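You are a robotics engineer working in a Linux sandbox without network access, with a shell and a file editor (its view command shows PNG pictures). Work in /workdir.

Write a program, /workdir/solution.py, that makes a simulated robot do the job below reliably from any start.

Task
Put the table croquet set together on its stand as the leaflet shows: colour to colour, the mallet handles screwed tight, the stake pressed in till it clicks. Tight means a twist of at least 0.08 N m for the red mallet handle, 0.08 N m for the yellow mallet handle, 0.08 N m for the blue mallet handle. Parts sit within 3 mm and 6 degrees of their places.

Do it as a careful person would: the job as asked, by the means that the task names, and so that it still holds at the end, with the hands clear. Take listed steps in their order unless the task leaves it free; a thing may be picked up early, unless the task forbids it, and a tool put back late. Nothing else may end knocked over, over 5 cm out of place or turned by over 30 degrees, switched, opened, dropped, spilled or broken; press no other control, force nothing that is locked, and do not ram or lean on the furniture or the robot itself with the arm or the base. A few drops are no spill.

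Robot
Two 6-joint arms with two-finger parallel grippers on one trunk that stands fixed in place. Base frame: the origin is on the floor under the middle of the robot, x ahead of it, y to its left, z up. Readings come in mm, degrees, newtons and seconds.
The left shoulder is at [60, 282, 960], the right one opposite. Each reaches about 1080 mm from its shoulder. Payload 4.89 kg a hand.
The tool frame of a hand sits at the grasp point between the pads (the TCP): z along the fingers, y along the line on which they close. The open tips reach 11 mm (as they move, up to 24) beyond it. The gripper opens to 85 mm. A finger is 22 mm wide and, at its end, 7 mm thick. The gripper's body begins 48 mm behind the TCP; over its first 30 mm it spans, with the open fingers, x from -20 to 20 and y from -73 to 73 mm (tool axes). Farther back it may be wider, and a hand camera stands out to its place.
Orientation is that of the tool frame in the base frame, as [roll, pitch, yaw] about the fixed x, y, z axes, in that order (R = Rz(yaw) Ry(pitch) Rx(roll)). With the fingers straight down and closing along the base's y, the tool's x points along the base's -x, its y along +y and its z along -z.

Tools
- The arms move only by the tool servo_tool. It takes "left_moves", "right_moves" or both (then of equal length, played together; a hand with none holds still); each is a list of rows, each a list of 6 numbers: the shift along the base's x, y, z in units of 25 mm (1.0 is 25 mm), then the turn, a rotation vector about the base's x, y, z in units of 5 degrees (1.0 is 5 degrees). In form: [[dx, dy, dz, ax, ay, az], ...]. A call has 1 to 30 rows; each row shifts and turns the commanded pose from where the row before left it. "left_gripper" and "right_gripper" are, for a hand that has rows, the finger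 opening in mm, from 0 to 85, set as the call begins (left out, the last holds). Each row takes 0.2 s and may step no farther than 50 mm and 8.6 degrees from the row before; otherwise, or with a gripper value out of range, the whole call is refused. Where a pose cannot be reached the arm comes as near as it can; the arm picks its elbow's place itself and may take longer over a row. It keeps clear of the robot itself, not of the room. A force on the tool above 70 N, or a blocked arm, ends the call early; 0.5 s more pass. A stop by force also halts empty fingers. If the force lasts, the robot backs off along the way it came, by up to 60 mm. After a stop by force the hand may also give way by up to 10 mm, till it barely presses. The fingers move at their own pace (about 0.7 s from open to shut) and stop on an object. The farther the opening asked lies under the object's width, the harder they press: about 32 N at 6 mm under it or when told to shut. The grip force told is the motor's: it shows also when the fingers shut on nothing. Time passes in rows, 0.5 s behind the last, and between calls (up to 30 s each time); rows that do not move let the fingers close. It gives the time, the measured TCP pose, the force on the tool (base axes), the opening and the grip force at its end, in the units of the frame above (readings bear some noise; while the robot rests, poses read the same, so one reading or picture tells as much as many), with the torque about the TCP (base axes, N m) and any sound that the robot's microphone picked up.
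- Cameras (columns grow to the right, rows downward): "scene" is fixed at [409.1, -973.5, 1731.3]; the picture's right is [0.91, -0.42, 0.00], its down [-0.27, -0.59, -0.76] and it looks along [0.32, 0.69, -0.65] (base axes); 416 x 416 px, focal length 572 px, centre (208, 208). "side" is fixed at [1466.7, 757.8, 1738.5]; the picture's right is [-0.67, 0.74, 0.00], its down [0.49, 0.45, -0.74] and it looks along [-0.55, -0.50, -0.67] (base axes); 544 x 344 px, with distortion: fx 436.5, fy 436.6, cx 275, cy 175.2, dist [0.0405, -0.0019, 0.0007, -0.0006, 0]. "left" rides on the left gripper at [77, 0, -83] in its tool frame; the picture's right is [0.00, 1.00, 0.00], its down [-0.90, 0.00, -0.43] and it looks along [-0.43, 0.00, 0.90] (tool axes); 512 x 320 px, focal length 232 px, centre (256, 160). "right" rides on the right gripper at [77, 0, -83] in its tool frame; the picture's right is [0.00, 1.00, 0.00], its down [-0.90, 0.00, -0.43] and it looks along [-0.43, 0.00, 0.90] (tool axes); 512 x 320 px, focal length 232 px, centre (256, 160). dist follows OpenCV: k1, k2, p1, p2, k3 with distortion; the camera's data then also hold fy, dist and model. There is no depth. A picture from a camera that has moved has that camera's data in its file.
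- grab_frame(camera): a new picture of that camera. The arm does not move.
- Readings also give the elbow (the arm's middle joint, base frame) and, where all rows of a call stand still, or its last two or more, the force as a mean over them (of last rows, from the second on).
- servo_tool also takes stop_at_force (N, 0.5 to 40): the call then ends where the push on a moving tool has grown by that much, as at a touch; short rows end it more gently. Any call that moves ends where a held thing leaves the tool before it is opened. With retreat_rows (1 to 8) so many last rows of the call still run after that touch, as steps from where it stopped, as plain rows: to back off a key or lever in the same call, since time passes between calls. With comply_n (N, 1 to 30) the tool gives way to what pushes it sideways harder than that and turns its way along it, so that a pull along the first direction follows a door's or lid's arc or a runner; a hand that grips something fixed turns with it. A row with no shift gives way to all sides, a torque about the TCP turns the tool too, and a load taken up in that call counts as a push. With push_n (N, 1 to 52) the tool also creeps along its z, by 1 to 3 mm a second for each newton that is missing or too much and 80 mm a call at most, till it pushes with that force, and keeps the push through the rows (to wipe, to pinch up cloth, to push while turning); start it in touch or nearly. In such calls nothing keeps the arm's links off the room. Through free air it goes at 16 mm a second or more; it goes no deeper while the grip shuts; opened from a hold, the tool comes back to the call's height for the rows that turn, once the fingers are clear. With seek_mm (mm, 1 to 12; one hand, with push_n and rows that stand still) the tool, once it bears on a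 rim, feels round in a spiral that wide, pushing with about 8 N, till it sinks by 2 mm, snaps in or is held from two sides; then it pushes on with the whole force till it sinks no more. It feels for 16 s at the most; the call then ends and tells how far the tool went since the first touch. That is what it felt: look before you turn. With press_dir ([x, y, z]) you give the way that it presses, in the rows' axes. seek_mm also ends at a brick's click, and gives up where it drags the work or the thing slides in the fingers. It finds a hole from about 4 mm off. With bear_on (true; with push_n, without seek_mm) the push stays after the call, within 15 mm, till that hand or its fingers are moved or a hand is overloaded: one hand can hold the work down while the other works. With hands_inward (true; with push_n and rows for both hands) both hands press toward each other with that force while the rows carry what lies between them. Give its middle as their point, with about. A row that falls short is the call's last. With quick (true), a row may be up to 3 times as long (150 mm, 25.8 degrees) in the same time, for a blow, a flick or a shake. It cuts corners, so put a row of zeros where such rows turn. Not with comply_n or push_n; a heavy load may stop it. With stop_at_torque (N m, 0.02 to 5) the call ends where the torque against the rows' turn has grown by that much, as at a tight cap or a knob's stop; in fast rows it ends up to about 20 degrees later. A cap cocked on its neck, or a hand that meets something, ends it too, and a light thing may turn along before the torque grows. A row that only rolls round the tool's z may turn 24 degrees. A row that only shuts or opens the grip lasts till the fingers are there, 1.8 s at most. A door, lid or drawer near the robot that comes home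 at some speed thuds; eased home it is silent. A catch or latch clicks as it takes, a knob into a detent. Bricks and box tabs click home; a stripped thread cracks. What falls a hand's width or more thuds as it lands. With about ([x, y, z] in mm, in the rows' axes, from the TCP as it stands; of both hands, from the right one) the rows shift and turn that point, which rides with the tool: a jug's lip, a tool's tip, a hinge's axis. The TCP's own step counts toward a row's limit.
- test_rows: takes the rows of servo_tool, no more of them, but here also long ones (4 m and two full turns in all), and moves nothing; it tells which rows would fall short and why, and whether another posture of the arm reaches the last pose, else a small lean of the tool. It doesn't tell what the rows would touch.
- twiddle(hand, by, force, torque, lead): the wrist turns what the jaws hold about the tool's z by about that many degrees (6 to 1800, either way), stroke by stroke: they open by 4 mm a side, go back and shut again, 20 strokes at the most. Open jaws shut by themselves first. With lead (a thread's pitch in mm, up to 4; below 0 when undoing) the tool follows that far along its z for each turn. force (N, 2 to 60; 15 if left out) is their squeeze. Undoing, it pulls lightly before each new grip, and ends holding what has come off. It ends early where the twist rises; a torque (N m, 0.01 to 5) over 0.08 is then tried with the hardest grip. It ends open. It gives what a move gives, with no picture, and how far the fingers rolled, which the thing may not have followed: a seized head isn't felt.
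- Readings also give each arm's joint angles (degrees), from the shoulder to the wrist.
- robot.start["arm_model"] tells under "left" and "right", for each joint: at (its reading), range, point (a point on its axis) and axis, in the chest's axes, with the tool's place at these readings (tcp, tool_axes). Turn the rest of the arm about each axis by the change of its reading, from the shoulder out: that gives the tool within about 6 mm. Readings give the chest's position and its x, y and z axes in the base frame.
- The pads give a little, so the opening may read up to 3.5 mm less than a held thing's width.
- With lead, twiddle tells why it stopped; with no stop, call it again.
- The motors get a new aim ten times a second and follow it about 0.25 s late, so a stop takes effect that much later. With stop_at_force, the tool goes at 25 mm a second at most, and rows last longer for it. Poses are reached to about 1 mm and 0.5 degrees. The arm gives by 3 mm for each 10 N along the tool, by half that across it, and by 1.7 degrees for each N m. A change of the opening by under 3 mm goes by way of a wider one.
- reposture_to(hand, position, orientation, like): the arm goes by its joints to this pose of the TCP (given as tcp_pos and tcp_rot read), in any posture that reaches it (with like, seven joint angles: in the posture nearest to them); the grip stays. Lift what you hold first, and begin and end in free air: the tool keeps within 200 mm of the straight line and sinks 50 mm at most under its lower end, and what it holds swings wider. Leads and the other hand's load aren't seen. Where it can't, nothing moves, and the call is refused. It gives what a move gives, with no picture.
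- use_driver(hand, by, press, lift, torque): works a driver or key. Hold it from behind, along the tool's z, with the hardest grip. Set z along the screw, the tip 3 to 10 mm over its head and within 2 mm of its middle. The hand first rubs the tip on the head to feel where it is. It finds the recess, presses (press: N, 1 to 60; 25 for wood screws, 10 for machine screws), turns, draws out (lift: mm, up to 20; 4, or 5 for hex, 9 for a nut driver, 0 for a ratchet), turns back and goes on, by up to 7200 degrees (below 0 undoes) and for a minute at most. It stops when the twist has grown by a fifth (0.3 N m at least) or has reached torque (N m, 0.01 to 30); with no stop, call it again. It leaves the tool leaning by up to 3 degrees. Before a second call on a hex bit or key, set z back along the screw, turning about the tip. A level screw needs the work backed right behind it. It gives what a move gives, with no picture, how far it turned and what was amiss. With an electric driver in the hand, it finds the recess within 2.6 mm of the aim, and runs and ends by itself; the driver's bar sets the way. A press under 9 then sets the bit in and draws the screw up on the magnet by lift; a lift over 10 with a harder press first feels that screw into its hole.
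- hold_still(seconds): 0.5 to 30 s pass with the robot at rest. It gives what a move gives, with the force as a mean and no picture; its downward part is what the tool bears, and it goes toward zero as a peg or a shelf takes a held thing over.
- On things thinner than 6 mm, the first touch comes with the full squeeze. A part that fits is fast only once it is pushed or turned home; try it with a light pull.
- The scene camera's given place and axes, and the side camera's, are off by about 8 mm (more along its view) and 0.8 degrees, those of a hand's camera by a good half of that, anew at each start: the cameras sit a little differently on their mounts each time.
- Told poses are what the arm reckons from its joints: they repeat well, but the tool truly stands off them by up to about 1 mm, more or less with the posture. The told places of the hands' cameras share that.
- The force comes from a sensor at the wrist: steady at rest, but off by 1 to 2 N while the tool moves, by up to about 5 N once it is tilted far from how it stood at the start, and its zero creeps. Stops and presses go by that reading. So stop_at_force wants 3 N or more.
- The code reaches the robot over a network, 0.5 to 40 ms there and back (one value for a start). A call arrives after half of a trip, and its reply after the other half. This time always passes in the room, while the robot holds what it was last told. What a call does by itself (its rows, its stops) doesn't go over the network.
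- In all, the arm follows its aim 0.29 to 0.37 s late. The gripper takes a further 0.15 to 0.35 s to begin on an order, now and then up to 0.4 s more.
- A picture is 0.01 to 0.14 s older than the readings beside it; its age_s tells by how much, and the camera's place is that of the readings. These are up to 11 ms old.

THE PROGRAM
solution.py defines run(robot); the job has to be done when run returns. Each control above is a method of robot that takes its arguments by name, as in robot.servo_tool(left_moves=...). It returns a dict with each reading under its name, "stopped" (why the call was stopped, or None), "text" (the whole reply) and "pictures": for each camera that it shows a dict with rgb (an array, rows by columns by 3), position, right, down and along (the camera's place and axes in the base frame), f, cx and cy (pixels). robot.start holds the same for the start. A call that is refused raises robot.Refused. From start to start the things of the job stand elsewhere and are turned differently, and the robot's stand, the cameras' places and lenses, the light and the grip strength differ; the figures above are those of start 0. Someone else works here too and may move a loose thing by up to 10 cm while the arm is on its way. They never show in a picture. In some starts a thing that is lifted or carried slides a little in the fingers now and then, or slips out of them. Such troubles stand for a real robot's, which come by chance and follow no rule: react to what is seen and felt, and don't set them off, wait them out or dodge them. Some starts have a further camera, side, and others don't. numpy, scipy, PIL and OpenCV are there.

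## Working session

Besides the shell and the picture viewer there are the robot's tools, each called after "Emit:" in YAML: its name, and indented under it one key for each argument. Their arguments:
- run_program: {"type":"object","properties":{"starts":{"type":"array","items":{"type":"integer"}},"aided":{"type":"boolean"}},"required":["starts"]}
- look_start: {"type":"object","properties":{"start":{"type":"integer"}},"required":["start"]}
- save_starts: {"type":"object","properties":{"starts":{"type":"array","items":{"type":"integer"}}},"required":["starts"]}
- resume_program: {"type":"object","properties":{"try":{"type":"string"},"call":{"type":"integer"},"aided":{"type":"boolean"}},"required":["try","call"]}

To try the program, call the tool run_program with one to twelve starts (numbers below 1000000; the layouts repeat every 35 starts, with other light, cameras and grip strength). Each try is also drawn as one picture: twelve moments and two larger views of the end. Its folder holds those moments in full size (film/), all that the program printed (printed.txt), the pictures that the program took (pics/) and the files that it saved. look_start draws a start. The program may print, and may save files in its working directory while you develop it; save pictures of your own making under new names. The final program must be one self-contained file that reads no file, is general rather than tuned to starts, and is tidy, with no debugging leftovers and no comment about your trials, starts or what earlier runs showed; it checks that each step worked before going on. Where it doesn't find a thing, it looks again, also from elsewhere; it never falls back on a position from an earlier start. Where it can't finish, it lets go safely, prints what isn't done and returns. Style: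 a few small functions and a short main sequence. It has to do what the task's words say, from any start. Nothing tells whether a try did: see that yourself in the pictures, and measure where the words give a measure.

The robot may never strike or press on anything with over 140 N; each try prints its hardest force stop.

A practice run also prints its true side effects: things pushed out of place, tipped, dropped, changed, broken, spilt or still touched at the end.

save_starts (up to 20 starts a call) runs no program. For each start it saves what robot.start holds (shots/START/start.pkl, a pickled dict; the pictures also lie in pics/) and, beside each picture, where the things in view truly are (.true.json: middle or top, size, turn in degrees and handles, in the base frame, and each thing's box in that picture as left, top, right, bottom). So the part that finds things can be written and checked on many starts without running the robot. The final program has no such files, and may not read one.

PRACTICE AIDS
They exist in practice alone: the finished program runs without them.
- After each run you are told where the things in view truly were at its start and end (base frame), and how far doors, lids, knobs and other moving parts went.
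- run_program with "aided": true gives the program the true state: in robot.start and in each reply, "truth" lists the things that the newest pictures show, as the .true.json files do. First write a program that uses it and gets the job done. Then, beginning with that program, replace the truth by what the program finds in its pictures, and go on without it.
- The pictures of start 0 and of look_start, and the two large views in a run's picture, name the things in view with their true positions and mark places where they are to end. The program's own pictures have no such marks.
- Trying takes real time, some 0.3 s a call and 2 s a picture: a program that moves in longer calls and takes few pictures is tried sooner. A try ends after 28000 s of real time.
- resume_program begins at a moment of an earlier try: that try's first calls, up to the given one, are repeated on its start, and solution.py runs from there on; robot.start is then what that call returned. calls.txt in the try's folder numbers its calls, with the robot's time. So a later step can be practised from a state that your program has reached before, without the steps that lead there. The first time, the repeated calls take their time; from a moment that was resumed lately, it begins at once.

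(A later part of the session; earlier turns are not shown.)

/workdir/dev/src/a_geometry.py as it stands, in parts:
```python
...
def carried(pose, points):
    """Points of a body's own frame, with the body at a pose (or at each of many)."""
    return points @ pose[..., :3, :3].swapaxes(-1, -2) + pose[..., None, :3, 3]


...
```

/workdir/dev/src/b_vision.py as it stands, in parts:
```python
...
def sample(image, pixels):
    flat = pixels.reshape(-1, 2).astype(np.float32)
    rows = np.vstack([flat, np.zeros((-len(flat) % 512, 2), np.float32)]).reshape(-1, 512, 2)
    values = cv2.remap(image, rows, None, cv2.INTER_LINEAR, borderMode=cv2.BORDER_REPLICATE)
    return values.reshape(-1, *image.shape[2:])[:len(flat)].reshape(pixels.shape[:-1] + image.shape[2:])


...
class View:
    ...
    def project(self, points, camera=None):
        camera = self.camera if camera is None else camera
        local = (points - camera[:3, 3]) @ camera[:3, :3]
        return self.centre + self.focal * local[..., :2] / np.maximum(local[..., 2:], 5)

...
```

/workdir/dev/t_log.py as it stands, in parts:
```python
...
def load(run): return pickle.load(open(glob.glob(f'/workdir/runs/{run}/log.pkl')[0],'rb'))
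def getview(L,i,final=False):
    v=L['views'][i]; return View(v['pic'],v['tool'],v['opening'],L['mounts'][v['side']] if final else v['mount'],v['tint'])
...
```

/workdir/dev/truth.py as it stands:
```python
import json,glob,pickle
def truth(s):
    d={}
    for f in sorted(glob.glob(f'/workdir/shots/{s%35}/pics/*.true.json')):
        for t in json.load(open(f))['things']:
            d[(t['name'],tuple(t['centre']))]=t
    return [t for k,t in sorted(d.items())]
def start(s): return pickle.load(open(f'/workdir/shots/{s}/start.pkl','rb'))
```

```bash
cd /workdir/dev; cat src/e_job.py
```

```text
# ------------------------------------------------------------------ taking and placing

LIFT, BACK = 45, 70
PLAY = {"hoop": 18, "stand": 12}    # how much wider than a part the fingers let go, where that is not 8
SINK = {"head": (1.5, 7, 8), "ball": (1, 4, 5), "handle": (-2, 2.5, 4), "hoop": (2, 11, 8), "stake": (-4, 9, 20)}
# over a part's seat: the height to lower it to, the height from which it is in, and the force to stop at


def best_tool(bench, arm, part, pose, hold, opening, ignore=()):
    """The cheapest way to have a hold on a part at a pose, as cost and twin."""
    tools = pose @ part.twins @ hold
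    stages = np.stack([tools, tools @ shift(z=-BACK / 2), tools @ shift(z=-BACK), shift(z=LIFT) @ tools], 1)
    if bench.holder() not in (None, arm, *ignore):      # out of the other hand, it is not lifted
        stages[:, 3] = tools
    strain = arm.strain(stages.reshape(-1, 4, 4)).reshape(-1, 4).max(1)
    cost = 8 * strain + angle(tools[:, :3, 2], -UP) / 7 + angle(-tools[:, :3, 0], arm.wrist(tools)[3]) / 40
    cost[strain >= 1] = np.inf
    floor = TABLE + 20 if part is bench.stand else min(carried(pose, points)[:, 2].min() for points, _ in part.pieces)
    usable = np.isfinite(cost)
    if usable.any():
        gap = bench.clearance(arm, stages[usable].reshape(-1, 4, 4), opening, [part, *ignore], np.clip(floor, TABLE, TABLE + 20), False)
        gap = gap.reshape(-1, 4).min(1)
        cost[usable] += np.where(gap > 0, 1.5 * (10 - gap).clip(0), np.inf)
    return cost.min(), part.twins[cost.argmin()]


def placing(bench, arm, part, goal, hold, width):
    """The cheapest way to put a part at a goal with a hold, as cost and twin. What stands on the stand goes along with it."""
    riders = [other for other in bench.parts if other.mounted and part is bench.stand]
    return best_tool(bench, arm, part, goal, hold, width + PLAY.get(part.kind, 8), [bench.other(arm), *riders])


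def choices(bench, part, goal):
    """The ways to take a part next, as (cost, arm, hold, width): best such as lead to its goal, else catches."""
    giver = bench.holder()
    arms = [arm for arm in bench.arms if arm is not giver]
    ways = [(cost + placing(bench, arm, part, goal, hold, width)[0], arm, hold, width)
            for arm in arms for hold, width, cost in part.grips if giver or upright(part.pose)]
    ways = [way for way in ways if np.isfinite(way[0])]
    if not (giver and ways):
        ways += [(cost + 100, arm, hold, width) for arm in arms for hold, width, cost in part.catches]
    return sorted(ways, key=lambda way: way[0])


def plan(bench, part, ways):
    """The arm, the hold, the width and the finger opening with which a part is best taken, or None."""
    best = np.inf, None
    for (cost, arm, hold, width), play in itertools.product(ways, (18, 8)):
        cost += (18 - play) / 2 + norm(part.centre() - arm.base) / 50
        if cost < best[0]:
            taking, twin = best_tool(bench, arm, part, part.pose, hold, width + play)
            best = min(best, (cost + taking, (arm, twin @ hold, width, width + play)), key=lambda option: option[0])
    return best[1]


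def hold_out(bench, giver, ways):
    """Hold a part out, leaning toward the other hand, so that this can take it in one of some ways."""
    part, hold = giver.load
    taker = bench.other(giver)
    points = bench.random.uniform((650, -250, 880, 10, -45, 0), (780, 250, 1080, 80, 15, 360), (3000, 6))
    tools = fold(points * (1, 1, 1, -giver.sign, 1, 1))
    holds = np.array([twin @ way[2] for way in ways[:12] for twin in part.twins[::1 + len(part.twins) // 12]])
    takes = (tools[:, None] @ inv(hold) @ holds).reshape(-1, 4, 4)
    hard = taker.strain(takes) + angle(takes[:, :3, 2], np.array([0.3, -0.6 * taker.sign, -0.74])) / 60
    cost = 2 * giver.strain(tools) + hard.reshape(len(tools), -1).min(1) + (points[:, 2] + abs(points[:, 1])) / 500
    best = np.argsort(cost)[:300]
    clear = np.minimum(bench.clearance(giver, tools[best], giver.opening) - 30, 1 - giver.strain(tools[best])) > 0
    for tool in tools[best[clear][:20]]:
        part.pose = tool @ inv(hold)
        if plan(bench, part, ways[:12]):
            bench.travel(giver, tool)
            part.pose = giver.pose @ inv(hold)
            return
    raise Trouble("it cannot be handed over")


def approach(bench, part, goal):
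    """Bring a suitable hand in front of a part, and see that the part lies as was thought. Gives the plan."""
    giver = bench.holder()
    for attempt in range(6):
        ways = choices(bench, part, goal)
        if giver and (attempt == 0 or not plan(bench, part, ways)):
            hold_out(bench, giver, ways)
        chosen = plan(bench, part, ways)
        if chosen:
            arm, hold, _, opening = chosen
            bench.travel(arm, part.pose @ hold @ shift(z=-BACK), opening)
            study(bench, arm.view(), part)
            if max(map(norm, step(arm.pose @ shift(z=BACK), part.pose @ hold))) < 9 + 3 * attempt:
                return chosen
        elif not giver:
            if attempt > 1:
                break
            study(bench, bench.look(bench.nearest_arm(part.centre()), part.centre(), 200, 60 * attempt), part)
    raise Trouble("no way was found to take it")


def study(bench, view, part):
    """Take from a close picture how a part lies. A head that shows no hole has it on another face."""
    giver = bench.holder()
    if giver:
        part.pose = fit([view], part, part.pose, shift(*part.centre()), (2, 2, 2, 0.4, 0.4, 0.4), (7, 4, 2))[0]
    else:
        see(bench, view, part)
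    sight = view.camera[:3, 3] - part.centre()
    if part.kind == "head" and part.pose[:3, 2] @ sight > 0.6 * norm(sight) and not shows_hole(view, part.pose):
        part.pose = part.pose @ turn(x=next(bench.rolls))
    if giver:
        giver.load = part, inv(part.pose) @ giver.pose


def grasp(bench, part, goal):
    """Close the fingers on a part. Gives the arm, its hold, and the weight that it felt with the hand empty."""
    for _ in range(2):
        arm, hold, width, opening = approach(bench, part, goal)
        tool = part.pose @ hold
        arm.line(tool @ shift(z=-40))
        tare = arm.weight
        flat = part.kind == "hoop" and not upright(part.pose) and not bench.holder()    # the tips go down till they touch
        if not arm.line(tool @ shift(z=5 * flat), stop_at_force=6)["stopped"] or norm(step(arm.pose, tool)[0]) < 4:
            arm.grip(0)
            if max(width - 5, 1) < arm.opening < width + 3:
                arm.width = width
                return arm, inv(part.pose) @ arm.pose, tare
        withdraw(arm, opening)
    raise Trouble("the fingers did not close on it")


def withdraw(arm, opening):
    """Let go and draw the hand straight back."""
    arm.load = None
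    arm.grip(opening)
    arm.line(arm.pose @ shift(z=-BACK))


def take(bench, part):
    """Take a part out of the other hand, or lift it from where it lies, making sure that nothing comes along."""
    giver = bench.holder()
    arm, hold, tare = grasp(bench, part, bench.seat(part))
    arm.load, tool = (part, hold), arm.pose
    if giver:
        withdraw(giver, giver.width + 18)
        return bench.park(giver)
    arm.line(shift(z=28) @ tool, pace=10)
    if arm.weight - tare > 2.7:
        arm.line(tool, pace=5, stop_at_force=8)
        withdraw(arm, arm.width + 8)
        raise Trouble("it is stuck")
    arm.line(shift(z=LIFT) @ tool)


def pick(bench, part):
    """Get a part into a hand that can put it in its seat. Gives the arm."""
    for _ in range(4):
        arm = bench.holder()
        if arm and arm.load[1][2, 2] < -0.4:
            cost, twin = placing(bench, arm, part, bench.seat(part), arm.load[1], arm.width)
            if np.isfinite(cost):
                arm.load = part, twin @ arm.load[1]
                return arm
        take(bench, part)
    raise Trouble("its place cannot be reached")


def line_up(bench, arm, part):
    """Bring a held part over its seat, looking at both. Gives the tool's pose at the seat."""
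    for attempt in range(6):
        above = shift(z=LIFT) @ bench.seat(part) @ arm.load[1]
        off = max(map(norm, step(arm.pose, above)))
        if attempt and off < 3:
            return shift(z=-LIFT) @ above
        if off > 25:
            bench.travel(arm, above)
        else:
            arm.line(above)
        view = arm.view()
        see_load(arm, view)
        see(bench, view, bench.stand)
    raise Trouble("it could not be lined up with its place")


def place(bench, arm, part):
    """Lower a held part into its seat and let go. Where it stands on the rim, try a little to each side."""
    height, entered, force = SINK[part.kind]
    for aside in ((0, 0), (1.8, 0), (-1.8, 0), (0, 1.8), (0, -1.8)):
        tool = line_up(bench, arm, part)
        tool[:3, 3] += bench.stand.pose[:3, :2] @ aside
        arm.settle(shift(z=22) @ tool)
        part.clicked = "snap" in arm.line(shift(z=height) @ tool, pace=4, stop_at_force=force)["text"]
        if arm.pose[2, 3] - tool[2, 3] < entered:
            part.pose, part.mounted = bench.seat(part), True
            return withdraw(arm, arm.width + PLAY.get(part.kind, 8))
        arm.line(shift(z=22) @ tool)
    raise Trouble("it did not go in")


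def put_down(bench, arm):
    """Lower what a hand holds onto a free spot of the table, and let go."""
    part, hold = arm.load
    depth = max(24, *(carried(inv(hold), points)[:, 2].max() for points, _ in part.pieces))
    spots = table_grid(5).reshape(-1, 3)
    tools = np.tile(DOWN, (len(spots), 1, 1))
    tools[:, :3, 3] = spots + (depth + 60) * UP
    merit = bench.room.ravel().clip(max=110) * ~over(bench.stand.pose, spots, 70) - abs(spots[:, 1]) / 20 - 100 * arm.strain(tools)
    bench.travel(arm, tools[merit.argmax()])
    arm.line(shift(z=-68) @ arm.pose, stop_at_force=4)
    withdraw(arm, arm.width + 18)
    part.pose = None


# ------------------------------------------------------------------ the stand

def overreach(bench, part, stands):
    """For poses of the stand, how hard it is to get at a part's seat: 0 is easy, 1 or more can hardly be done."""
    def easiest(arms, grips):
        twins = spins(min(len(part.twins), 8))
        holds = np.array([twin @ hold for hold, _, cost in grips if cost <= 2 for twin in twins])
        if part.kind in ("hoop", "stake"):      # the camera and the wrist have to stay away from the handles
            holds = holds[carried(holds, np.array([[82, 0, -93.0], [0, 0, -150]]))[..., 1].max(1) < 60]
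        tools = (stands[:, None] @ shift(z=LIFT) @ part.seat @ holds).reshape(-1, 4, 4)
        return np.min([(arm.strain(tools) + angle(tools[:, :3, 2], -UP) / 60).reshape(len(stands), -1) for arm in arms], (0, 2))

    hard = easiest([bench.nearest_arm(part.centre())], part.grips)
    return np.maximum(hard, easiest(bench.arms, part.touches)) if part.touches else hard


def best_slide(bench, parts):
    """Poses along a free way over the table that brings some parts' seats into easier reach; none if there is no such way."""
    moves = np.array(list(itertools.product(range(-180, 41, 15), range(-180, 181, 15), range(-63, 64, 9))), float)
    ways = np.array([[shift(*move[:2] * share) @ bench.stand.pose @ turn(z=move[2] * share) for share in (0.25, 0.5, 0.75, 1)]
                     for move in moves])
    rim = np.array([(u, v, 0) for u in np.linspace(-135, 135, 19) for v in np.linspace(-77, 77, 11)])
    free = (sample(bench.room, (carried(ways, rim)[..., 1::-1] - WORK_AREA[0, ::-1]) / 5) > 7).all((1, 2))
    ends = np.array([bench.stand.pose, *ways[free, -1]])
    hard = {part: overreach(bench, part, ends).clip(0.4) for part in bench.known() if not part.mounted}
    cost = 200 * np.max([hard[part] for part in parts if part in hard], 0) + 60 * np.max(list(hard.values()), 0)
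    best = np.argmin(cost + np.r_[-15, abs(moves[free]) @ (0.1, 0.1, 0.25)])
    return ways[free][best - 1] if best else []


def bring_stand_near(bench, part):
    """Slide the stand over the table while seats are beyond reach; for the last time before the handles go in."""
    for _ in range(3):
        parts = [other for other in bench.known() if not other.mounted and part.kind in (other.kind, "handle")]
        if max(overreach(bench, other, bench.stand.pose[None])[0] for other in parts) < 0.8:
            return
        survey(bench, [part])
        way = best_slide(bench, parts)
        if not len(way):
            return
        arm, hold, _ = grasp(bench, bench.stand, way[-1])
        for pose in way:
            if arm.line(pose @ hold, pace=6, stop_at_force=25)["stopped"]:
                break
        bench.set_stand(arm.pose @ inv(hold))
        withdraw(arm, arm.width + PLAY["stand"])
        see(bench, arm.view(), bench.stand)


# ------------------------------------------------------------------ finishing

def confirm(bench, part):
    """Make sure that a part is in its seat, from where the hand is if that is near. Gives its pose in the seat's frame."""
    point = part.centre(bench.seat(part))
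    near = [arm for arm in bench.arms if norm(arm.pose[:3, 3] - point) < 130]
    return check(bench, near[0].view() if near else bench.look(bench.nearest_arm(point), point, 200), part)


def hover(bench, part):
    """Bring a hand over a part on the stand, to work on it. Gives the arm and its pose in the seat's frame."""
    options = []
    for arm, (hold, opening, cost) in itertools.product(bench.arms, part.touches):
        effort, twin = best_tool(bench, arm, part, bench.seat(part), hold, opening)
        options.append((effort + cost + 5 * (norm(arm.pose[:3, 3] - part.centre()) > 250), arm, twin @ hold, opening))
    cost, arm, hold, opening = min(options, key=lambda option: option[0])
    if not np.isfinite(cost):
        raise Trouble("no hand can get at it")
    bench.travel(arm, bench.seat(part) @ hold @ shift(z=-BACK), opening)
    return arm, hold


def screw_tight(bench, part):
    """Turn a handle home till the twist has risen well over what is asked."""
    arm, hold = hover(bench, part)
    height = check(bench, arm.view(), part)[2, 3]
    arm.line(shift(z=height) @ bench.seat(part) @ hold, stop_at_force=6)
    for _ in range(4):
        stopped = arm.call("twiddle", hand=arm.side, by=720, force=20, lead=3, torque=0.13)["stopped"] or ""
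        if stopped:
            break
    withdraw(arm, 34)
    twist = re.search(r"([\d.]+) N m", stopped)
    tight = float(twist[1]) >= 0.1 if twist else "torque asked" in stopped
    if check(bench, arm.view(), part)[2, 3] > -4.5 or not tight:
        raise Trouble(f"it is not screwed home ({stopped})")


def straighten(bench, part):
    """Nudge the top of a leaning hoop just past upright, where it stays."""
    arm, hold = hover(bench, part)
    push, before = 12.8, 0
    for _ in range(7):
        lean = np.degrees(check(bench, arm.view(), part)[1, 2])
        if abs(lean) < 3:
            return
        push += 0.9 * np.sign(lean * before)
        seat, before = bench.seat(part), lean
        arm.line(seat @ hold, stop_at_force=4)
        arm.line(seat @ shift(y=-push * np.sign(lean)) @ hold, pace=2)
        arm.line(seat @ hold, pace=3)
        arm.line(seat @ hold @ shift(z=-BACK))
    raise Trouble("it still leans")


def press_home(bench, part):
    """Press on the stake's top with closed fingers, unless it has clicked already."""
    if not part.clicked:
        arm, hold = hover(bench, part)
        check(bench, arm.view(), part)
        seat = bench.seat(part)
        part.clicked = "snap" in arm.line(shift(z=-12) @ seat @ hold, pace=4, stop_at_force=25)["text"]
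        arm.line(seat @ hold @ shift(z=-BACK))
    if confirm(bench, part)[2, 3] > 2 and not part.clicked:
        raise Trouble("it did not click")


FINISH = {"head": confirm, "ball": confirm, "handle": screw_tight, "hoop": straighten, "stake": press_home}


# ------------------------------------------------------------------ the job

PATIENCE = 6    # failures after which a part is given up


def install(bench, part):
    """Bring one part from wherever it is to its finished state."""
    if part.pose is None:
        survey(bench, [part] if bench.room is not None else bench.parts)
    if not part.mounted:
        if part.kind in ("head", "ball", "handle") and not bench.holder():
            bring_stand_near(bench, part)
        place(bench, pick(bench, part), part)
    FINISH[part.kind](bench, part)
    part.done = True


def recover(bench, part):
    """After a failure, take a fresh look. A part that is still held gets one more try before it is put down."""
    arm = bench.holder()
    if arm and part.failures % 2:
        return see(bench, bench.look(arm, bench.stand.centre(), 330), bench.stand)
    if arm:
        put_down(bench, arm)
    survey(bench, [part])


def attempt(step, name, *arguments):
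    """Do a step and tell whether it worked."""
    try:
        step(*arguments)
    except Trouble as trouble:
        print(f"{name}: {trouble}")
        return False
    return True


def next_part(bench):
    """The first part of the leaflet that is still to do and not given up. A handle needs its head."""
    places = [tuple(part.seat[:2, 3]) for part in bench.parts]
    return next((part for part, spot in zip(bench.parts, places) if not part.done and part.failures < PATIENCE
                 and (part.kind != "handle" or bench.parts[places.index(spot)].done)), None)


def inspect(bench):
    """Look at the stand from two sides, and put each part that seems amiss back on the list."""
    middle = bench.stand.pose[:3, 3] + 60 * UP
    views = [bench.look(bench.nearest_arm(middle), middle, 300, yaw) for yaw in (-75, 75)]
    see(bench, views[0], bench.stand)
    for part in bench.parts:
        if part.done and part.kind != "head":       # a handle that stands right tells of its head
            pose, score = in_seat(bench, views, part)
            part.done = score > SURE and angle(pose[:3, 2], UP) < 3.5


def assemble(bench):
    while part := bench.holder().load[0] if bench.holder() else next_part(bench):
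        if not attempt(install, part.name, bench, part):
            part.failures += 1
            attempt(recover, part.name, bench, part)
        if part.failures >= PATIENCE and bench.holder():
            withdraw(bench.holder(), 85)


def run(robot):
    bench = Bench(robot)
    assemble(bench)
    for _ in range(2):
        if any(part.done for part in bench.parts) and attempt(inspect, "inspection", bench) and not next_part(bench):
            break
        assemble(bench)
    for arm in bench.arms:
        attempt(bench.park, f"{arm.side} arm", arm)
    missing = [part.name for part in bench.parts if not part.done]
    print("Not done: " + ", ".join(missing) if missing else "The set is together.")
```

```bash
cd /workdir/dev; cat build.py tail_log.py tail_job.py tail_only.py hole.py v4.py t5.py t_log.py k1.py kall.sh sub.py f.sh; ls /workdir/runs | tail -30
```

```text
import sys,glob
src=''.join(open(f).read() for f in sorted(glob.glob('/workdir/dev/src/*.py')))
for t in sys.argv[1:]: src+='\n\n'+open('/workdir/dev/'+t).read()
compile(src,'solution.py','exec')
open('/workdir/solution.py','w').write(src); print(src.count('\n'),'lines')
# ---- DEV logging
import pickle as _pk, time as _time, traceback as _tb
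np.set_printoptions(suppress=True, precision=1, linewidth=220)
_LOG = dict(views=[], notes=[]); _F = open('dev.log', 'w', buffering=1); _T0 = _time.time()
def note(*a): print(*a, file=_F)
class Spy:
    def __init__(s, robot): s.robot, s.start, s.Refused, s.n, s.truth = robot, robot.start, robot.Refused, 0, robot.start.get('truth')
    def __getattr__(s, name):
        def call(**kw):
            s.n += 1
            try: r = getattr(s.robot, name)(**kw)
            except s.robot.Refused as e: note('   REFUSED', name, e); raise
            h = kw.get('hand') or kw.get('camera') or ('left' if 'left_moves' in kw else 'right')
            if name == 'grab_frame':
                s.truth = r.get('truth'); note(f'   #{s.n} pic {len(_LOG["views"])} {h}')
            else:
                opt = {k: (len(v) if 'moves' in k else round(v, 2) if isinstance(v, float) else v) for k, v in kw.items() if k != 'hand'}
                extra = [l[:200] for l in r['text'].split('\n') if l and not l.startswith(('t:', 'left_', 'right_', 'chest', 'left joints', 'right joints'))]
                note(f'   #{s.n} t{r["t"]:.0f}', '' if name == 'servo_tool' else name, *[f'{k}={v}'.replace('left_', 'L').replace('right_', 'R') for k, v in opt.items()], '->', r[h + '_tcp_pos'], [round(x) for x in r[h + '_tcp_rot']], 'F', r[h + '_force'], 'o', r[h + '_opening'], *extra)
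            return r
        return call
_view = Arm.view
def _logged_view(self):
    v = _view(self)
    pic = self.readings['pictures'][self.side]
    v.index = len(_LOG['views'])
    _LOG['views'].append(dict(pic={k: pic[k] for k in ('rgb', 'position', 'right', 'down', 'along', 'f', 'cx', 'cy')}, tool=self.pose, opening=self.opening, mount=self.mount, tint=self.tint, side=self.side,
                              truth=self.robot.truth, load=self.load and (self.load[0].name, self.load[1]), poses={p.name: p.pose for p in [_B[0].stand, *_B[0].parts]}))
    return v
Arm.view = _logged_view
_B = []
_init = Bench.__init__
def _bench_init(self, robot): _init(self, robot); _B.append(self)
Bench.__init__ = _bench_init
def logged(main):
    def run(robot):
        try: main(Spy(robot))
        except Exception: note(_tb.format_exc()); print(_tb.format_exc()[-600:])
        finally:
            note('real time', round(_time.time() - _T0), 'cpu', round(_time.process_time()))
            _LOG['mounts'] = {a.side: a.mount for a in _B[0].arms}
            _pk.dump(_LOG, open('log.pkl', 'wb'))
    return run
def _tname(part): return {'ball': part.name.replace('ball', 'croquet ball'), 'hoop': 'wire hoop', 'stake': 'striped stake', 'stand': 'croquet stand'}.get(part.kind, part.name)
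def _err(part, pose=None):
    pose = part.pose if pose is None else pose
    if pose is None: return 'NONE'
    T = _B[0].left.robot.truth; c = part.centre(pose) + (0, 0, 8 * (part.kind == 'stand')); C = [t for t in T or [] if t['name'] == _tname(part)]
    tilt = round(float(angle(pose[:3, 2], UP)), 1)
    if not C: return f'at {c} tilt {tilt}'
    t = min(C, key=lambda t: norm(c - t['centre'])); yaw = (np.degrees(np.arctan2(pose[1, 0], pose[0, 0])) - t['yaw'] + 90) % 180 - 90
    return f'at {c.round()} err {c - t["centre"]}' + (f' tilt {tilt}/{t["tilt"]}' if part.kind not in ('ball', 'stand') else '') + (f' dyaw {yaw:.1f}' if part.kind in ('head', 'hoop', 'stand') else '')
_scores = []
_likeliest = likeliest
def likeliest(views, part, poses, *m):
    r = _likeliest(views, part, poses, *m); _scores.append(round(float(r[1]), 2)); return r
def _wrap(name, after):
    f = globals()[name]
    def g(*a, **k):
        n = len(_scores); t = _time.process_time()
        try: r = f(*a, **k)
        except Trouble as e: note(name, 'TROUBLE', e, _scores[n:][-8:]); raise
        s = after(r, _scores[n:], *a)
        if s: note(name, s, f'[{_time.process_time() - t:.1f}s]' if _time.process_time() - t > 2 else '')
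        return r
    globals()[name] = g
_wrap('see', lambda r, s, b, v, p: f'{p.name} {s} {_err(p)}')
_wrap('see_load', lambda r, s, a, v: f'{s} {_err(a.load[0])} hold {a.load[1][:3, 3]}')
_wrap('search', lambda r, s, b, v, p: f'{p.name} {s} ' + ('' if r[0] is None else str(p.centre(r[0]).round()) + ' tilt %.0f' % angle(r[0][:3, 2], UP)))
_wrap('calibrate', lambda r, s, b, a, f: f'{a.side} {a.mount[:3, 3]} {step(np.eye(4), a.mount)[1].round(2).tolist()}')
_wrap('plan', lambda r, s, b, p, g: f'{p.name} {r[0].side} hold {r[1][:3, 3]} z {r[1][:3, 2].round(2).tolist()} w {r[2]} o {r[3]}')
_wrap('best_slide', lambda r, s, b, p: f'{len(r) and step(b.stand.pose, r[-1])}')
_wrap('in_seat', lambda r, s, b, v, p: (r[1] > 0.2 or p.mounted) and f'{p.name} {s} {(inv(b.seat(p)) @ r[0])[:3, 3]} lean {np.degrees((inv(b.seat(p)) @ r[0])[1, 2]):.1f} {_err(p, r[0])}')
class _Abort(Exception): pass
_fails = []
_MAXFAIL = 5
def _count(name):
    f = globals()[name]
    def g(bench, part):
        note('=====', name, getattr(part, 'name', ''), 'real', round(_time.time() - _T0))
        try: f(bench, part)
        except Trouble as e:
            note('FAILED', e); _fails.append(e)
            if len(_fails) >= _MAXFAIL: print('ABORT', e); raise _Abort()
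            raise
    globals()[name] = g
_count('install'); _count('survey')
run = logged(run)
def _only(robot):
    bench = Bench(robot)
    survey(bench, bench.parts)
    for part in bench.parts:
        if part.kind in _KINDS: persist(bench, part)
_KINDS = ('hoop',)
run = logged(_only)
from t5 import *
import os
yes=[];no=[];tips=[]
for run in sorted(os.path.basename(os.path.dirname(f)) for f in glob.glob('/workdir/runs/02[2-3]*/log.pkl')):
    L=load(run); V=L['views']
    for i in range(len(V)-1):
        if V[i]['load'] or V[i]['tool'][2,3]>900: continue
        for n,q in V[i+1]['poses'].items():
            if 'head' in n and q is not None and norm((V[i]['tool']@shift(z=90))[:3,3]-q[:3,3])<25:
                v=getview(L,i); f=lambda q:sample(v.paint["hole"], v.project(carried(q, lathe((3, 13))))).mean()
                yes.append((round(float(f(q)),2),run[4:],i)); no.append((round(float(max(f(q@shift(x=s)) for s in(-13,13))),2),run[4:],i))
print(len(yes),sorted(yes)[:8]); print(sorted(no)[-8:])
L=load('025_start114')
for i in (19,28):
    v=getview(L,i); n,h=L['views'][i]['load']; pose=v.tool@inv(h); d=leg_tip(v,pose); print(d, terr(PARTS[n],pose,L['views'][i]['truth'])[0]@pose[:3,:3])
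from t_log import *
from PIL import Image
ims=[]
for a in sys.argv[1:]:
    run,i=a.split(':'); i=int(i); L=load(run)
    v=getview(L,i); R=L['views'][i]
    if R['load']: p=PARTS[R['load'][0]]; pose=v.tool@inv(R['load'][1])
    else: p,pose=min(((PARTS[n],q) for n,q in L['views'][i+1]['poses'].items() if q is not None and 'hoop' in n),key=lambda x:norm(x[1][:2,3]-v.tool[:2,3]))
    a=crop(v,[],p.centre(pose),48,4,56); b=crop(v,[(p,pose)],p.centre(pose),48,4,56); cv2.putText(a,str(i),(5,20),0,0.7,(255,255,255),2); ims.append(np.vstack([a,b]))
Image.fromarray(np.hstack(ims)).save('/tmp/a.png')
from t_log import *
from truth import start
class R: start=start(0)
def bench_at(L,i):
    b=Bench(R); Rr=L['views'][i]
    for p in [b.stand,*b.parts]: p.pose=Rr['poses'][p.name]
    return b
def true_bench(L,i):
    """bench with the stand fitted and only really mounted parts known"""
    b=bench_at(L,i); T=L['views'][i]['truth']; st=[t for t in T if t['name']=='croquet stand']
    if not st or b.stand.pose is None: return None
    S=shift(*st[0]['centre'][:2],740)@turn(z=st[0]['yaw']); b.stand.pose=S
    for p in b.parts:
        e,t=terr(p,S@p.seat,T); p.mounted=e is not None and norm(e[:2])<4.5 and abs(e[2])<(11 if p.kind=='handle' else 3); p.t=t
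        p.pose=S@p.seat@shift(z=-e[2]*(p.kind=='handle')) if p.mounted else None; p.e=e
    return b
if __name__=='__main__':
    L=load(sys.argv[1]); res={}; ss=[]
    for i,Rr in enumerate(L['views']):
        if Rr['tool'][2,3]>1075 or Rr['load']: continue
        b=true_bench(L,i)
        if b is None: continue
        v=getview(L,i)
        near=[p for p in b.parts if norm((b.seat(p)[:3,3]-v.tool[:3,3])[:2])<30]
        if not near: continue
        pose,sc=refine([v.without(b.known())],b.stand,b.stand.pose); ss.append(round(sc,2)); b.set_stand(pose)
        for p in b.parts:
            if norm((b.seat(p)[:3,3]-v.tool[:3,3])[:2])>100: continue
            pose,sc=in_seat(b,[v],p); loc=inv(b.seat(p))@pose
            x='%.2f'%sc
            if p.mounted and p.kind=='hoop': x+='(%.1f/%d)'%(np.degrees(loc[1,2]),p.t['tilt'])
            if p.mounted and p.kind=='handle': x+='(z%.0f/%.0f)'%(loc[2,3],-p.e[2])
            if p.mounted and p in near or not p.mounted: res.setdefault((p.kind,p.mounted),[]).append(x)
    print('stand',ss)
    for k,x in sorted(res.items()): print(k,' '.join(x if k[1] else sorted(x)[-8:]))
import sys,time,pickle,glob
import numpy as np
np.set_printoptions(suppress=True,precision=1,linewidth=200,legacy='1.25')
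exec(''.join(open(f).read() for f in sorted(glob.glob('/workdir/dev/src/*.py'))))
from mont import mont
def load(run): return pickle.load(open(glob.glob(f'/workdir/runs/{run}/log.pkl')[0],'rb'))
def getview(L,i,final=False):
    v=L['views'][i]; return View(v['pic'],v['tool'],v['opening'],L['mounts'][v['side']] if final else v['mount'],v['tint'])
def draw(v,items,scale=2,dim=True):
    im=v.rgb*(0.6+0.4*v.open[...,None]) if dim else v.rgb.copy()
    im=cv2.resize(im.clip(0,255).astype(np.uint8),None,fx=scale,fy=scale,interpolation=cv2.INTER_CUBIC)
    for part,pose in items:
        for P,_ in part.pieces:
            h=cv2.convexHull(v.project(carried(pose,P)).astype(np.float32)); cv2.polylines(im,[np.int32(((h+.5)*scale-.5).clip(-2000,4000)*16)],True,(255,0,255),1,cv2.LINE_AA,4)
    return im
def paints(v):
    P=v.paint; im=np.zeros(v.rgb.shape)
    for k,c in dict(table=(0,70,0),wood=(60,30,0),pale=(200,140,100),red=(255,0,0),yellow=(255,255,0),blue=(0,60,255),white=(255,255,255)).items():
        m=P[k][...,None]; im=im*(1-m)+m*c
    return im.astype(np.uint8)
def alltruth(L,idx=None):
    d={}
    for i,v in enumerate(L['views']):
        if idx is None or i in idx:
            for t in v['truth'] or []: d[(t['name'],tuple(t['centre']))]=t
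    return list(d.values())
def tname(part): return {'ball':part.name.replace('ball','croquet ball'),'hoop':'wire hoop','stake':'striped stake','stand':'croquet stand'}.get(part.kind,part.name)
def terr(part,pose,T):
    c=part.centre(pose)+(0,0,8*(part.kind=='stand')); C=[t for t in T if t['name']==tname(part)]
    if not C: return None,None
    t=min(C,key=lambda t:norm(c-t['centre'])); return c-t['centre'],t
PARTS={p.name:p for p in [make_stand(),*make_parts()]}
def crop(v,items,point,r=70,scale=3,h=None):
    c=v.project(np.array([point],float))[0]; h=h or r; x,y=int(np.clip(c[0],r,512-r)),int(np.clip(c[1],h,320-h))
    return draw(v,items,scale,False)[scale*(y-h):scale*(y+h),scale*(x-r):scale*(x+r)]
# kinematic dry run of the whole job on true layouts
from t5 import *
from truth import truth
def setup(s):
    class R2: start=start(s)
    b=Bench(R2); b.s=s; b.tools={a.side:a.pose for a in b.arms}; T=truth(s); hoops=[t for t in T if t['name']=='wire hoop']
    st=[t for t in T if t['name']=='croquet stand'][0]; b.stand.pose=shift(*st['centre'][:2],740)@turn(z=st['yaw'])
    hoops.sort(key=lambda t:norm(np.array(t['centre'])-st['centre']))
    for p in b.parts:
        C=hoops[:1] if p.kind=='hoop' else [t for t in T if t['name']==tname(p)]
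        if p.kind=='hoop': hoops=hoops[1:]
        if C: p.pose=shift(*C[0]['centre'])@turn(z=C[0]['yaw'])@shift(*-np.array(p.blocks[0][:3])); b.walls=np.maximum(b.walls,p.centre()[:2]+(40,70))
    b.boards=[t for t in T if 'board' in t['name']]
    for a in b.arms: put(a,a.home)
    return b
def put(a,pose,o=None):
    a.readings[a.side+'_tcp_pos']=pose[:3,3]; a.readings[a.side+'_tcp_rot']=Rotation.from_matrix(pose[:3,:3]).as_euler('xyz',degrees=True)
    if o is not None: a.readings[a.side+'_opening']=o
def room(b):
    g=table_grid(5)
    if not hasattr(b,'free0'):
        P=start(b.s)['pictures']; V=[]
        for k,pic in P.items():
            if k=='side': continue
            V.append(View(pic,b.tools[k] if k in b.tools else shift(0,0,3000),85,np.eye(4)))
        b.free0=np.max([sample(v.paint['table']*v.open,v.project(g)) for v in V],0)>0.5
        b.free0|=over(b.stand.pose,g,25)
        b.free0|=(abs(g[...,1]-b.stand.pose[1,3])<260)&(g[...,0]<950)&(g[...,0]>595)&~b.wood(V,g)
        for p in b.parts[:6]:
            if p.pose is not None and p.centre()[2]<757: b.free0|=norm(g[...,:2]-p.centre()[:2],axis=-1)<55
        b.free0&=(g[...,0]>590)&(g[...,0]<b.walls[0])
        for t in b.boards: b.free0&=~(abs(carried(inv(shift(*t['centre'])@turn(z=t['yaw'])),g)[...,:2])<np.array(sorted(t['size'][:2])[::-1])/2+3).all(-1)
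    free=b.free0.copy()
    for p in b.known():
        if not p.mounted: free&=~(abs(carried(inv(p.pose),g)[...,:2])<np.array(p.blocks[0][3:5])+8).all(-1)
    free|=over(b.stand.pose,g,12)
    free=cv2.morphologyEx(np.uint8(free),cv2.MORPH_CLOSE,np.ones((3,3),np.uint8))
    b.room=5*cv2.distanceTransform(np.pad(np.uint8(free),1),cv2.DIST_L2,5)[1:-1,1:-1]
Bench.wood=lambda self,V,g: np.max([sample(v.paint['wood']*v.open,v.project(g+(0,0,6))) for v in V],0)>0.5
def fake_travel(self,arm,goal,opening=None):
    if norm(goal[:3,3]-arm.home[:3,3])>1 and self.apart(arm,fold(between(arm.unfold(arm.pose),arm.unfold(goal)))).min()<100: self.park(self.other(arm))
    self.route(arm,goal,max(min(arm.opening,opening if opening is not None else 99),opening or 0)); put(arm,goal,opening)
Bench.travel=fake_travel
def dry(s):
    t0=time.process_time(); b=setup(s); out=[]; S0=b.stand.pose
    for p in b.parts:
        if p.pose is None: out.append(p.name+'?'); continue
        try:
            parts=[o for o in b.known() if not o.mounted and p.kind in (o.kind,'handle')]
            W_=lambda:max(overreach(b,o,b.stand.pose[None])[0] for o in parts); w=W_()
            if w>=0.8:
                room(b); W=best_slide(b,parts)
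                if len(W):
                    arm,hold,_,o=plan(b,b.stand,W[-1]); d,r=step(b.stand.pose,W[-1]); b.set_stand(W[-1])
                    out.append('SLIDE@%s(%.1f>%.1f %d,%d,%d)'%(p.kind,w,W_(),d[0],d[1],r[2]))
                else: out.append('NOSLIDE@%s(%.1f)'%(p.kind,w))
            arm,hold,p.width,o=plan(b,p,b.seat(p)); lean=angle(-hold[:3,2],UP)
            b.travel(arm,p.pose@hold@shift(z=-BACK),o); arm.load=p,hold; put(arm,shift(z=LIFT)@p.pose@hold,p.width)
            c,tw=best_tool(b,arm,p,b.seat(p),hold,p.width+PLAY.get(p.kind,8),p.twins); arm.load=p,tw@hold
            b.travel(arm,shift(z=LIFT)@b.seat(p)@tw@hold); arm.load=None; put(arm,b.seat(p)@tw@hold@shift(z=-BACK)); p.pose=b.seat(p); p.mounted=p.done=True
            if lean>31 or c>14: out.append('%s%s:l%d c%d'%(p.name[0],p.kind[:4],round(lean),c))
            if p.kind in('handle','hoop','stake'): hover(b,p)
        except Trouble as e: out.append(f'FAIL {p.name}: {e}'); p.pose=b.seat(p); p.mounted=p.done=True; b.left.load=b.right.load=None
    try:
        for p in b.parts[9:13]: hover(b,p)
        m=b.stand.pose[:3,3]+60*UP
        for yaw in(-75,75): a=b.nearest_arm(m); b.travel(a,b.viewpoint(a,m,300,yaw))
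    except Trouble as e: out.append(f'FAIL end {e}')
    print(s,*out,'T%d'%(time.process_time()-t0),flush=True)
if __name__=='__main__':
    for s in map(int,sys.argv[1:]): dry(s)
#!/bin/bash
export OMP_NUM_THREADS=1
python3 k1.py $(seq 0 2 34) > /tmp/k0.txt 2>&1 & python3 k1.py $(seq 1 2 34) > /tmp/k1.txt 2>&1; wait; sort -n /tmp/k0.txt /tmp/k1.txt
def sub(f,a,b):
    p='/workdir/dev/src/'+f; s=open(p).read(); assert s.count(a)==1,(f,a,s.count(a)); open(p,'w').write(s.replace(a,b))
def block(f,start,end,new):
    p='/workdir/dev/src/'+f; s=open(p).read(); i=s.index(start); j=s.index(end,i+1) if end else len(s); open(p,'w').write(s[:i]+new+s[j:])
#!/bin/bash
# f.sh run range [quiet]
sed -n "$2p" /workdir/runs/$1/dev.log | sed 's/np.float64//g; s/array//g; s/mallet //; s/  */ /g; s/\[ /[/g; s/, /,/g; s/stop_at_force/sf/; s/moves=//; s/gripper=/g/' | awk -v q="$3" 'q==""||$0!~/^ #/||$0~/pic|stop|heard|twiddle/' | cut -c1-${W:-170}; echo
011_start41
012_start41
013_start41
014_start41
015_start76
016_start76
017_start76
018_start76
019_start41
020_start14
020_start17
020_start23
020_start3
020_start33
020_start8
021_start41
022_start105
022_start108
022_start119
022_start128
023_start112
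023_start114
023_start116
023_start118
023_start154
023_start163
024_start114
024_start116
025_start114
025_start116
```

```bash
cd /workdir/dev; python3 hole.py; python3 v4.py 025_start114:19 025_start114:28; W=200 ./f.sh 025_start114 1,400 q | grep -n -i -E "hoop|load" | head -40
```

```text
97 [(0.0, 'start118', 24), (0.44, 'start128', 36), (0.49, 'start105', 80), (0.82, 'start119', 36), (0.92, 'start105', 113), (0.97, 'start108', 18), (0.97, 'start116', 30), (0.98, 'start108', 13)]
[(0.01, 'start154', 39), (0.03, 'start154', 19), (0.03, 'start154', 29), (0.03, 'start154', 49), (0.04, 'start154', 59), (0.16, 'start105', 80), (0.19, 'start118', 24), (0.71, 'start105', 113)]
[-5.  -0.5  0. ] [-1.2 -0.  -0.3]
[-8. -3.  0.] [ 0.5 -0.1 -0.3]
35:search hoop 1 [0.64,0.55,0.62,0.55,0.48,0.17] [747. -241. 782.] tilt 0 
36:search hoop 2 [0.55,0.62,0.55,0.48,0.17,0.2] [751. -131. 782.] tilt 0 
37:search hoop 3 [0.55,0.55,0.48,0.17,0.2,0.3] [632. 487. 782.] tilt 0 
38:search hoop 4 [0.66,0.55,0.48,0.41,0.3,0.15] [635. 485. 782.] tilt 0 
40:===== install hoop 1 real 71
59:search hoop 1 [0.65,0.63,0.51,0.61,0.49,0.18] [747. -241. 782.] tilt 0 
60:search hoop 2 [0.63,0.51,0.61,0.49,0.18,0.2] [751. -131. 782.] tilt 0 
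61:search hoop 3 [0.51,0.61,0.49,0.18,0.2,0.2] [632. 485. 782.] tilt 0 
62:search hoop 4 [0.51,0.49,0.18,0.2,0.2,0.25] [672. -238. 782.] tilt 0 
70:plan hoop 1 right hold [0. -0. 76.5] z [-0.0,0.0,-1.0] w 3 o 21 
72:see hoop 1 [0.67] at [751. -131. 782.] err [-0.9 -1.3 0. ] tilt 0.0/2 dyaw -0.4 
74:see_load [0.61] at [840. -24. 840.] err [0.1 -1. -0.2] tilt 0.6/1 dyaw -0.6 hold [0. 0.1 76.3] 
78:in_seat hoop 1 [0.87] [-0. 0.2 -0. ] lean 0.3 at [839. -25. 794.] err [0.1 -0.4 0.1] tilt 0.3/0 dyaw -0.6 
79:===== install hoop 2 real 169
98:search hoop 2 [0.68,0.5,0.52,0.5,0.27,0.18] [747. -241. 782.] tilt 0 
99:search hoop 3 [0.5,0.52,0.5,0.27,0.18,0.33] [672. -239. 782.] tilt 0 
100:search hoop 4 [0.5,0.5,0.27,0.18,0.15,0.2] [633. 488. 782.] tilt 0 
103:plan hoop 2 right hold [-2.6 0. 76.2] z [0.26,0.0,-0.97] w 3 o 21 
105:see hoop 2 [0.63] at [747. -239. 782.] err [-0.8 1. 0. ] tilt 0.0/2 dyaw 0.0 
107:see_load [0.73] at [858. 31. 840.] err [0.7 0.6 -0.2] tilt 0.4/1 dyaw -0.5 hold [-2.8 0.4 75.9] 
111:in_seat hoop 2 [0.68] [-0. 0.1 -0. ] lean 1.4 at [856. 29. 794.] err [-0.3 -1.9 -0. ] tilt 1.4/1 dyaw 0.0 
112:===== install hoop 3 real 236
131:search hoop 3 [0.51,0.35,0.35,0.52,0.51,0.22] [672. -239. 782.] tilt 0 
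132:search hoop 4 [0.51,0.35,0.35,0.5,0.22,0.18] [633. 487. 782.] tilt 0 
140:plan hoop 3 left hold [0. 2.6 76.2] z [-0.0,-0.26,-0.97] w 3 o 21 
142:see hoop 3 [0.6] at [672. -236. 782.] err [-0.8 0.7 0. ] tilt 0.1/2 dyaw 0.0 
145:see_load [0.01] at [890. 126. 839.] err [17.1 10.7 -8.7] tilt 0.5/36 dyaw 11.3 hold [0.3 3.4 75.7] 
154:===== install hoop 3 real 330
156:see_load [0.02] at [935. 277. 839.] err [3.4 20.2 -8.3] tilt 0.4/36 dyaw 10.6 hold [0.3 3.3 75.7] 
161:in_seat hoop 3 [0.01] [-0. 0. -0.] lean 0.6 at [934. 278. 794.] err [17. -19.2 32. ] tilt 0.6/90 dyaw -51.1 
181:search hoop 3 [0.93,0.8,0.4,0.69,0.37,0.16] [764. 247. 742.] tilt 90 
182:search hoop 4 [0.8,0.4,0.69,0.37,0.73,0.16] [917. 296. 762.] tilt 90 
184:===== install hoop 3 real 370
205:search hoop 3 [0.94,0.85,0.79,0.21,0.36,0.4] [764. 247. 742.] tilt 90 
206:search hoop 4 [0.85,0.79,0.21,0.36,0.4,0.34] [918. 296. 761.] tilt 90 
208:===== install hoop 3 real 402
229:search hoop 3 [0.87,0.93,0.45,0.8,0.33,0.35] [764. 247. 742.] tilt 90 
230:search hoop 4 [0.86,0.29,0.8,0.33,0.3,0.61] [917. 297. 762.] tilt 90 
232:===== install hoop 3 real 436
```

View /tmp/a.png

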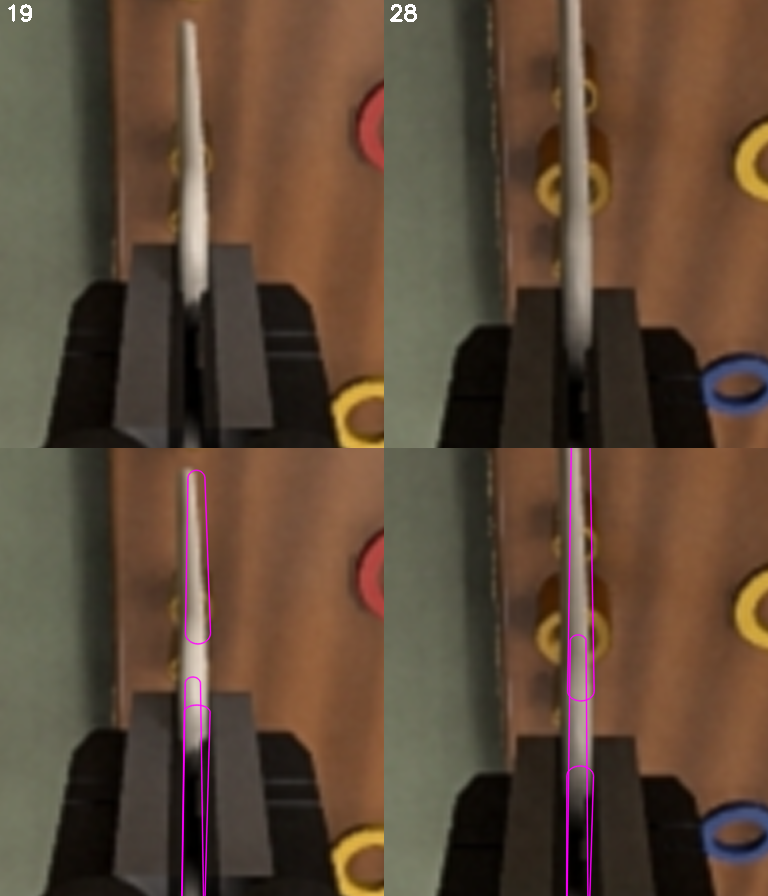

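```bash
cd /workdir/dev; cat > lt.py <<'E'
from t5 import *
L=load('025_start114')
np.set_printoptions(precision=2)
for i in (19,28):
    v=getview(L,i); n,h=L['views'][i]['load']; pose=v.tool@inv(h)
    near=np.sign((inv(pose)@v.camera)[0,3]); print(near,(inv(pose)@v.camera)[:3,3])
    for x in range(8,34,2):
        P=np.array([(near*x,y,0) for y in np.arange(-5,5.1,1)]); px=v.project(carried(pose,P)); l=np.log(sample(v.rgb,px)+4)
        print(x,px[5].round(),l[:,2]-l[:,0], l[:,2].round(1))
E
python3 lt.py
```

```text
-1.0 [-72.37  -1.35 158.59]
8 [259. 145.] [-0.73 -0.64 -0.59 -0.34 -0.22 -0.22 -0.41 -0.75 -0.76 -0.76 -0.73] [4.2 4.2 4.1 4.5 4.9 5.  4.6 4.  4.  3.9 3.9]
10 [259. 142.] [-0.77 -0.68 -0.6  -0.35 -0.22 -0.23 -0.45 -0.75 -0.76 -0.75 -0.72] [4.1 4.2 4.1 4.5 5.  5.  4.5 4.  4.  4.  4. ]
12 [259. 140.] [-0.75 -0.66 -0.61 -0.34 -0.22 -0.27 -0.53 -0.75 -0.74 -0.72 -0.71] [4.1 4.2 4.  4.5 5.  5.  4.4 4.1 4.1 4.  4. ]
14 [259. 137.] [-0.73 -0.67 -0.63 -0.35 -0.22 -0.31 -0.63 -0.74 -0.73 -0.72 -0.71] [4.2 4.2 4.  4.5 5.  4.9 4.3 4.1 4.1 4.1 4. ]
16 [259. 134.] [-0.76 -0.68 -0.59 -0.32 -0.22 -0.35 -0.71 -0.76 -0.76 -0.75 -0.71] [4.1 4.2 4.1 4.6 5.1 4.8 4.2 4.1 4.1 4.  4. ]
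18 [260. 132.] [-0.74 -0.66 -0.57 -0.31 -0.22 -0.38 -0.73 -0.76 -0.75 -0.73 -0.71] [4.2 4.2 4.1 4.6 5.1 4.8 4.2 4.1 4.1 4.1 4. ]
20 [260. 129.] [-0.75 -0.67 -0.54 -0.29 -0.24 -0.45 -0.75 -0.77 -0.76 -0.73 -0.72] [4.1 4.2 4.2 4.7 5.  4.6 4.1 4.1 4.1 4.1 4. ]
22 [260. 126.] [-0.75 -0.7  -0.59 -0.38 -0.38 -0.61 -0.77 -0.78 -0.75 -0.71 -0.69] [4.1 4.1 4.2 4.7 4.8 4.4 4.1 4.1 4.1 4.1 4.1]
24 [260. 124.] [-0.75 -0.76 -0.77 -0.76 -0.76 -0.76 -0.78 -0.79 -0.77 -0.74 -0.68] [4.  4.1 4.1 4.1 4.2 4.2 4.1 4.1 4.1 4.1 4.1]
26 [260. 121.] [-0.75 -0.8  -0.83 -0.88 -0.93 -0.9  -0.86 -0.85 -0.79 -0.74 -0.7 ] [3.9 3.9 4.  4.  3.9 4.  4.1 4.  4.1 4.1 4. ]
28 [260. 118.] [-0.84 -1.03 -0.98 -1.11 -1.39 -1.95 -1.59 -1.03 -0.91 -0.81 -0.69] [3.6 3.6 3.9 3.7 3.1 2.3 2.7 3.7 3.9 4.  4. ]
30 [260. 115.] [-1.07 -0.84 -1.38 -1.43 -1.71 -1.58 -1.98 -1.57 -0.82 -0.87 -0.72] [3.3 4.  3.2 2.8 1.9 1.5 1.5 2.6 4.1 3.9 4. ]
32 [260. 112.] [-1.02 -0.96 -1.08 -1.66 -2.24 -2.17 -1.75 -1.1  -0.89 -0.87 -0.69] [3.2 3.7 3.6 2.7 1.6 1.5 2.2 3.5 4.  3.8 4. ]
-1.0 [-93.14  -0.9  137.17]
8 [259. 124.] [-0.68 -0.67 -0.47 -0.27 -0.2  -0.24 -0.73 -1.49 -1.02 -0.79 -0.76] [3.7 3.7 4.  4.6 4.9 4.9 3.8 2.8 3.5 3.8 3.9]
10 [259. 122.] [-0.69 -0.6  -0.48 -0.27 -0.2  -0.25 -0.84 -1.19 -0.85 -0.79 -0.77] [3.9 4.  4.  4.6 4.9 4.8 3.5 3.1 3.7 3.9 4. ]
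12 [260. 119.] [-0.74 -0.62 -0.5  -0.26 -0.2  -0.29 -0.71 -0.77 -0.78 -0.8  -0.8 ] [4.  4.  4.  4.6 5.  4.8 3.8 3.8 3.8 3.8 3.9]
14 [260. 117.] [-0.73 -0.6  -0.51 -0.26 -0.2  -0.32 -0.71 -0.79 -0.77 -0.76 -0.78] [4.  4.  3.9 4.6 5.  4.7 3.9 3.8 3.8 3.9 3.9]
16 [260. 114.] [-0.75 -0.63 -0.51 -0.25 -0.2  -0.35 -0.75 -0.78 -0.78 -0.77 -0.75] [4.1 4.1 3.9 4.6 5.  4.6 3.8 3.8 3.8 3.9 4. ]
18 [260. 111.] [-0.76 -0.65 -0.54 -0.25 -0.21 -0.37 -0.72 -0.76 -0.75 -0.73 -0.75] [4.1 4.  3.9 4.7 5.  4.6 3.9 3.9 3.9 3.9 4. ]
20 [260. 109.] [-0.74 -0.62 -0.47 -0.23 -0.21 -0.41 -0.71 -0.72 -0.72 -0.72 -0.74] [4.1 4.1 3.9 4.7 5.  4.5 4.  4.  3.9 4.  4. ]
22 [260. 106.] [-0.74 -0.63 -0.51 -0.23 -0.22 -0.44 -0.69 -0.69 -0.71 -0.72 -0.73] [4.1 4.1 3.9 4.7 5.  4.5 4.  4.  4.  4.  4. ]
24 [260. 103.] [-0.78 -0.69 -0.59 -0.34 -0.37 -0.64 -0.73 -0.72 -0.71 -0.7  -0.7 ] [4.1 4.1 4.1 4.7 4.7 4.2 4.  4.  4.  4.  4. ]
26 [260. 100.] [-0.77 -0.76 -0.75 -0.76 -0.75 -0.72 -0.73 -0.72 -0.69 -0.72 -0.72] [4.1 4.1 4.1 4.1 4.1 4.1 4.  4.  4.  4.  4. ]
28 [260.  97.] [-0.75 -0.76 -0.77 -0.75 -0.74 -0.74 -0.73 -0.73 -0.73 -0.72 -0.72] [4.1 4.1 4.1 4.1 4.1 4.1 4.  4.  4.  3.9 4. ]
30 [260.  94.] [-0.75 -0.75 -0.74 -0.75 -0.71 -0.58 -0.52 -0.65 -0.72 -0.71 -0.73] [4.1 4.1 4.1 4.1 4.1 4.2 4.3 4.1 4.  4.  4. ]
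32 [260.  91.] [-0.73 -0.87 -1.   -0.84 -0.47 -0.21 -0.17 -0.22 -0.56 -0.71 -0.7 ] [4.  3.9 3.8 4.1 4.5 4.9 5.2 5.1 4.2 4.  4. ]
```

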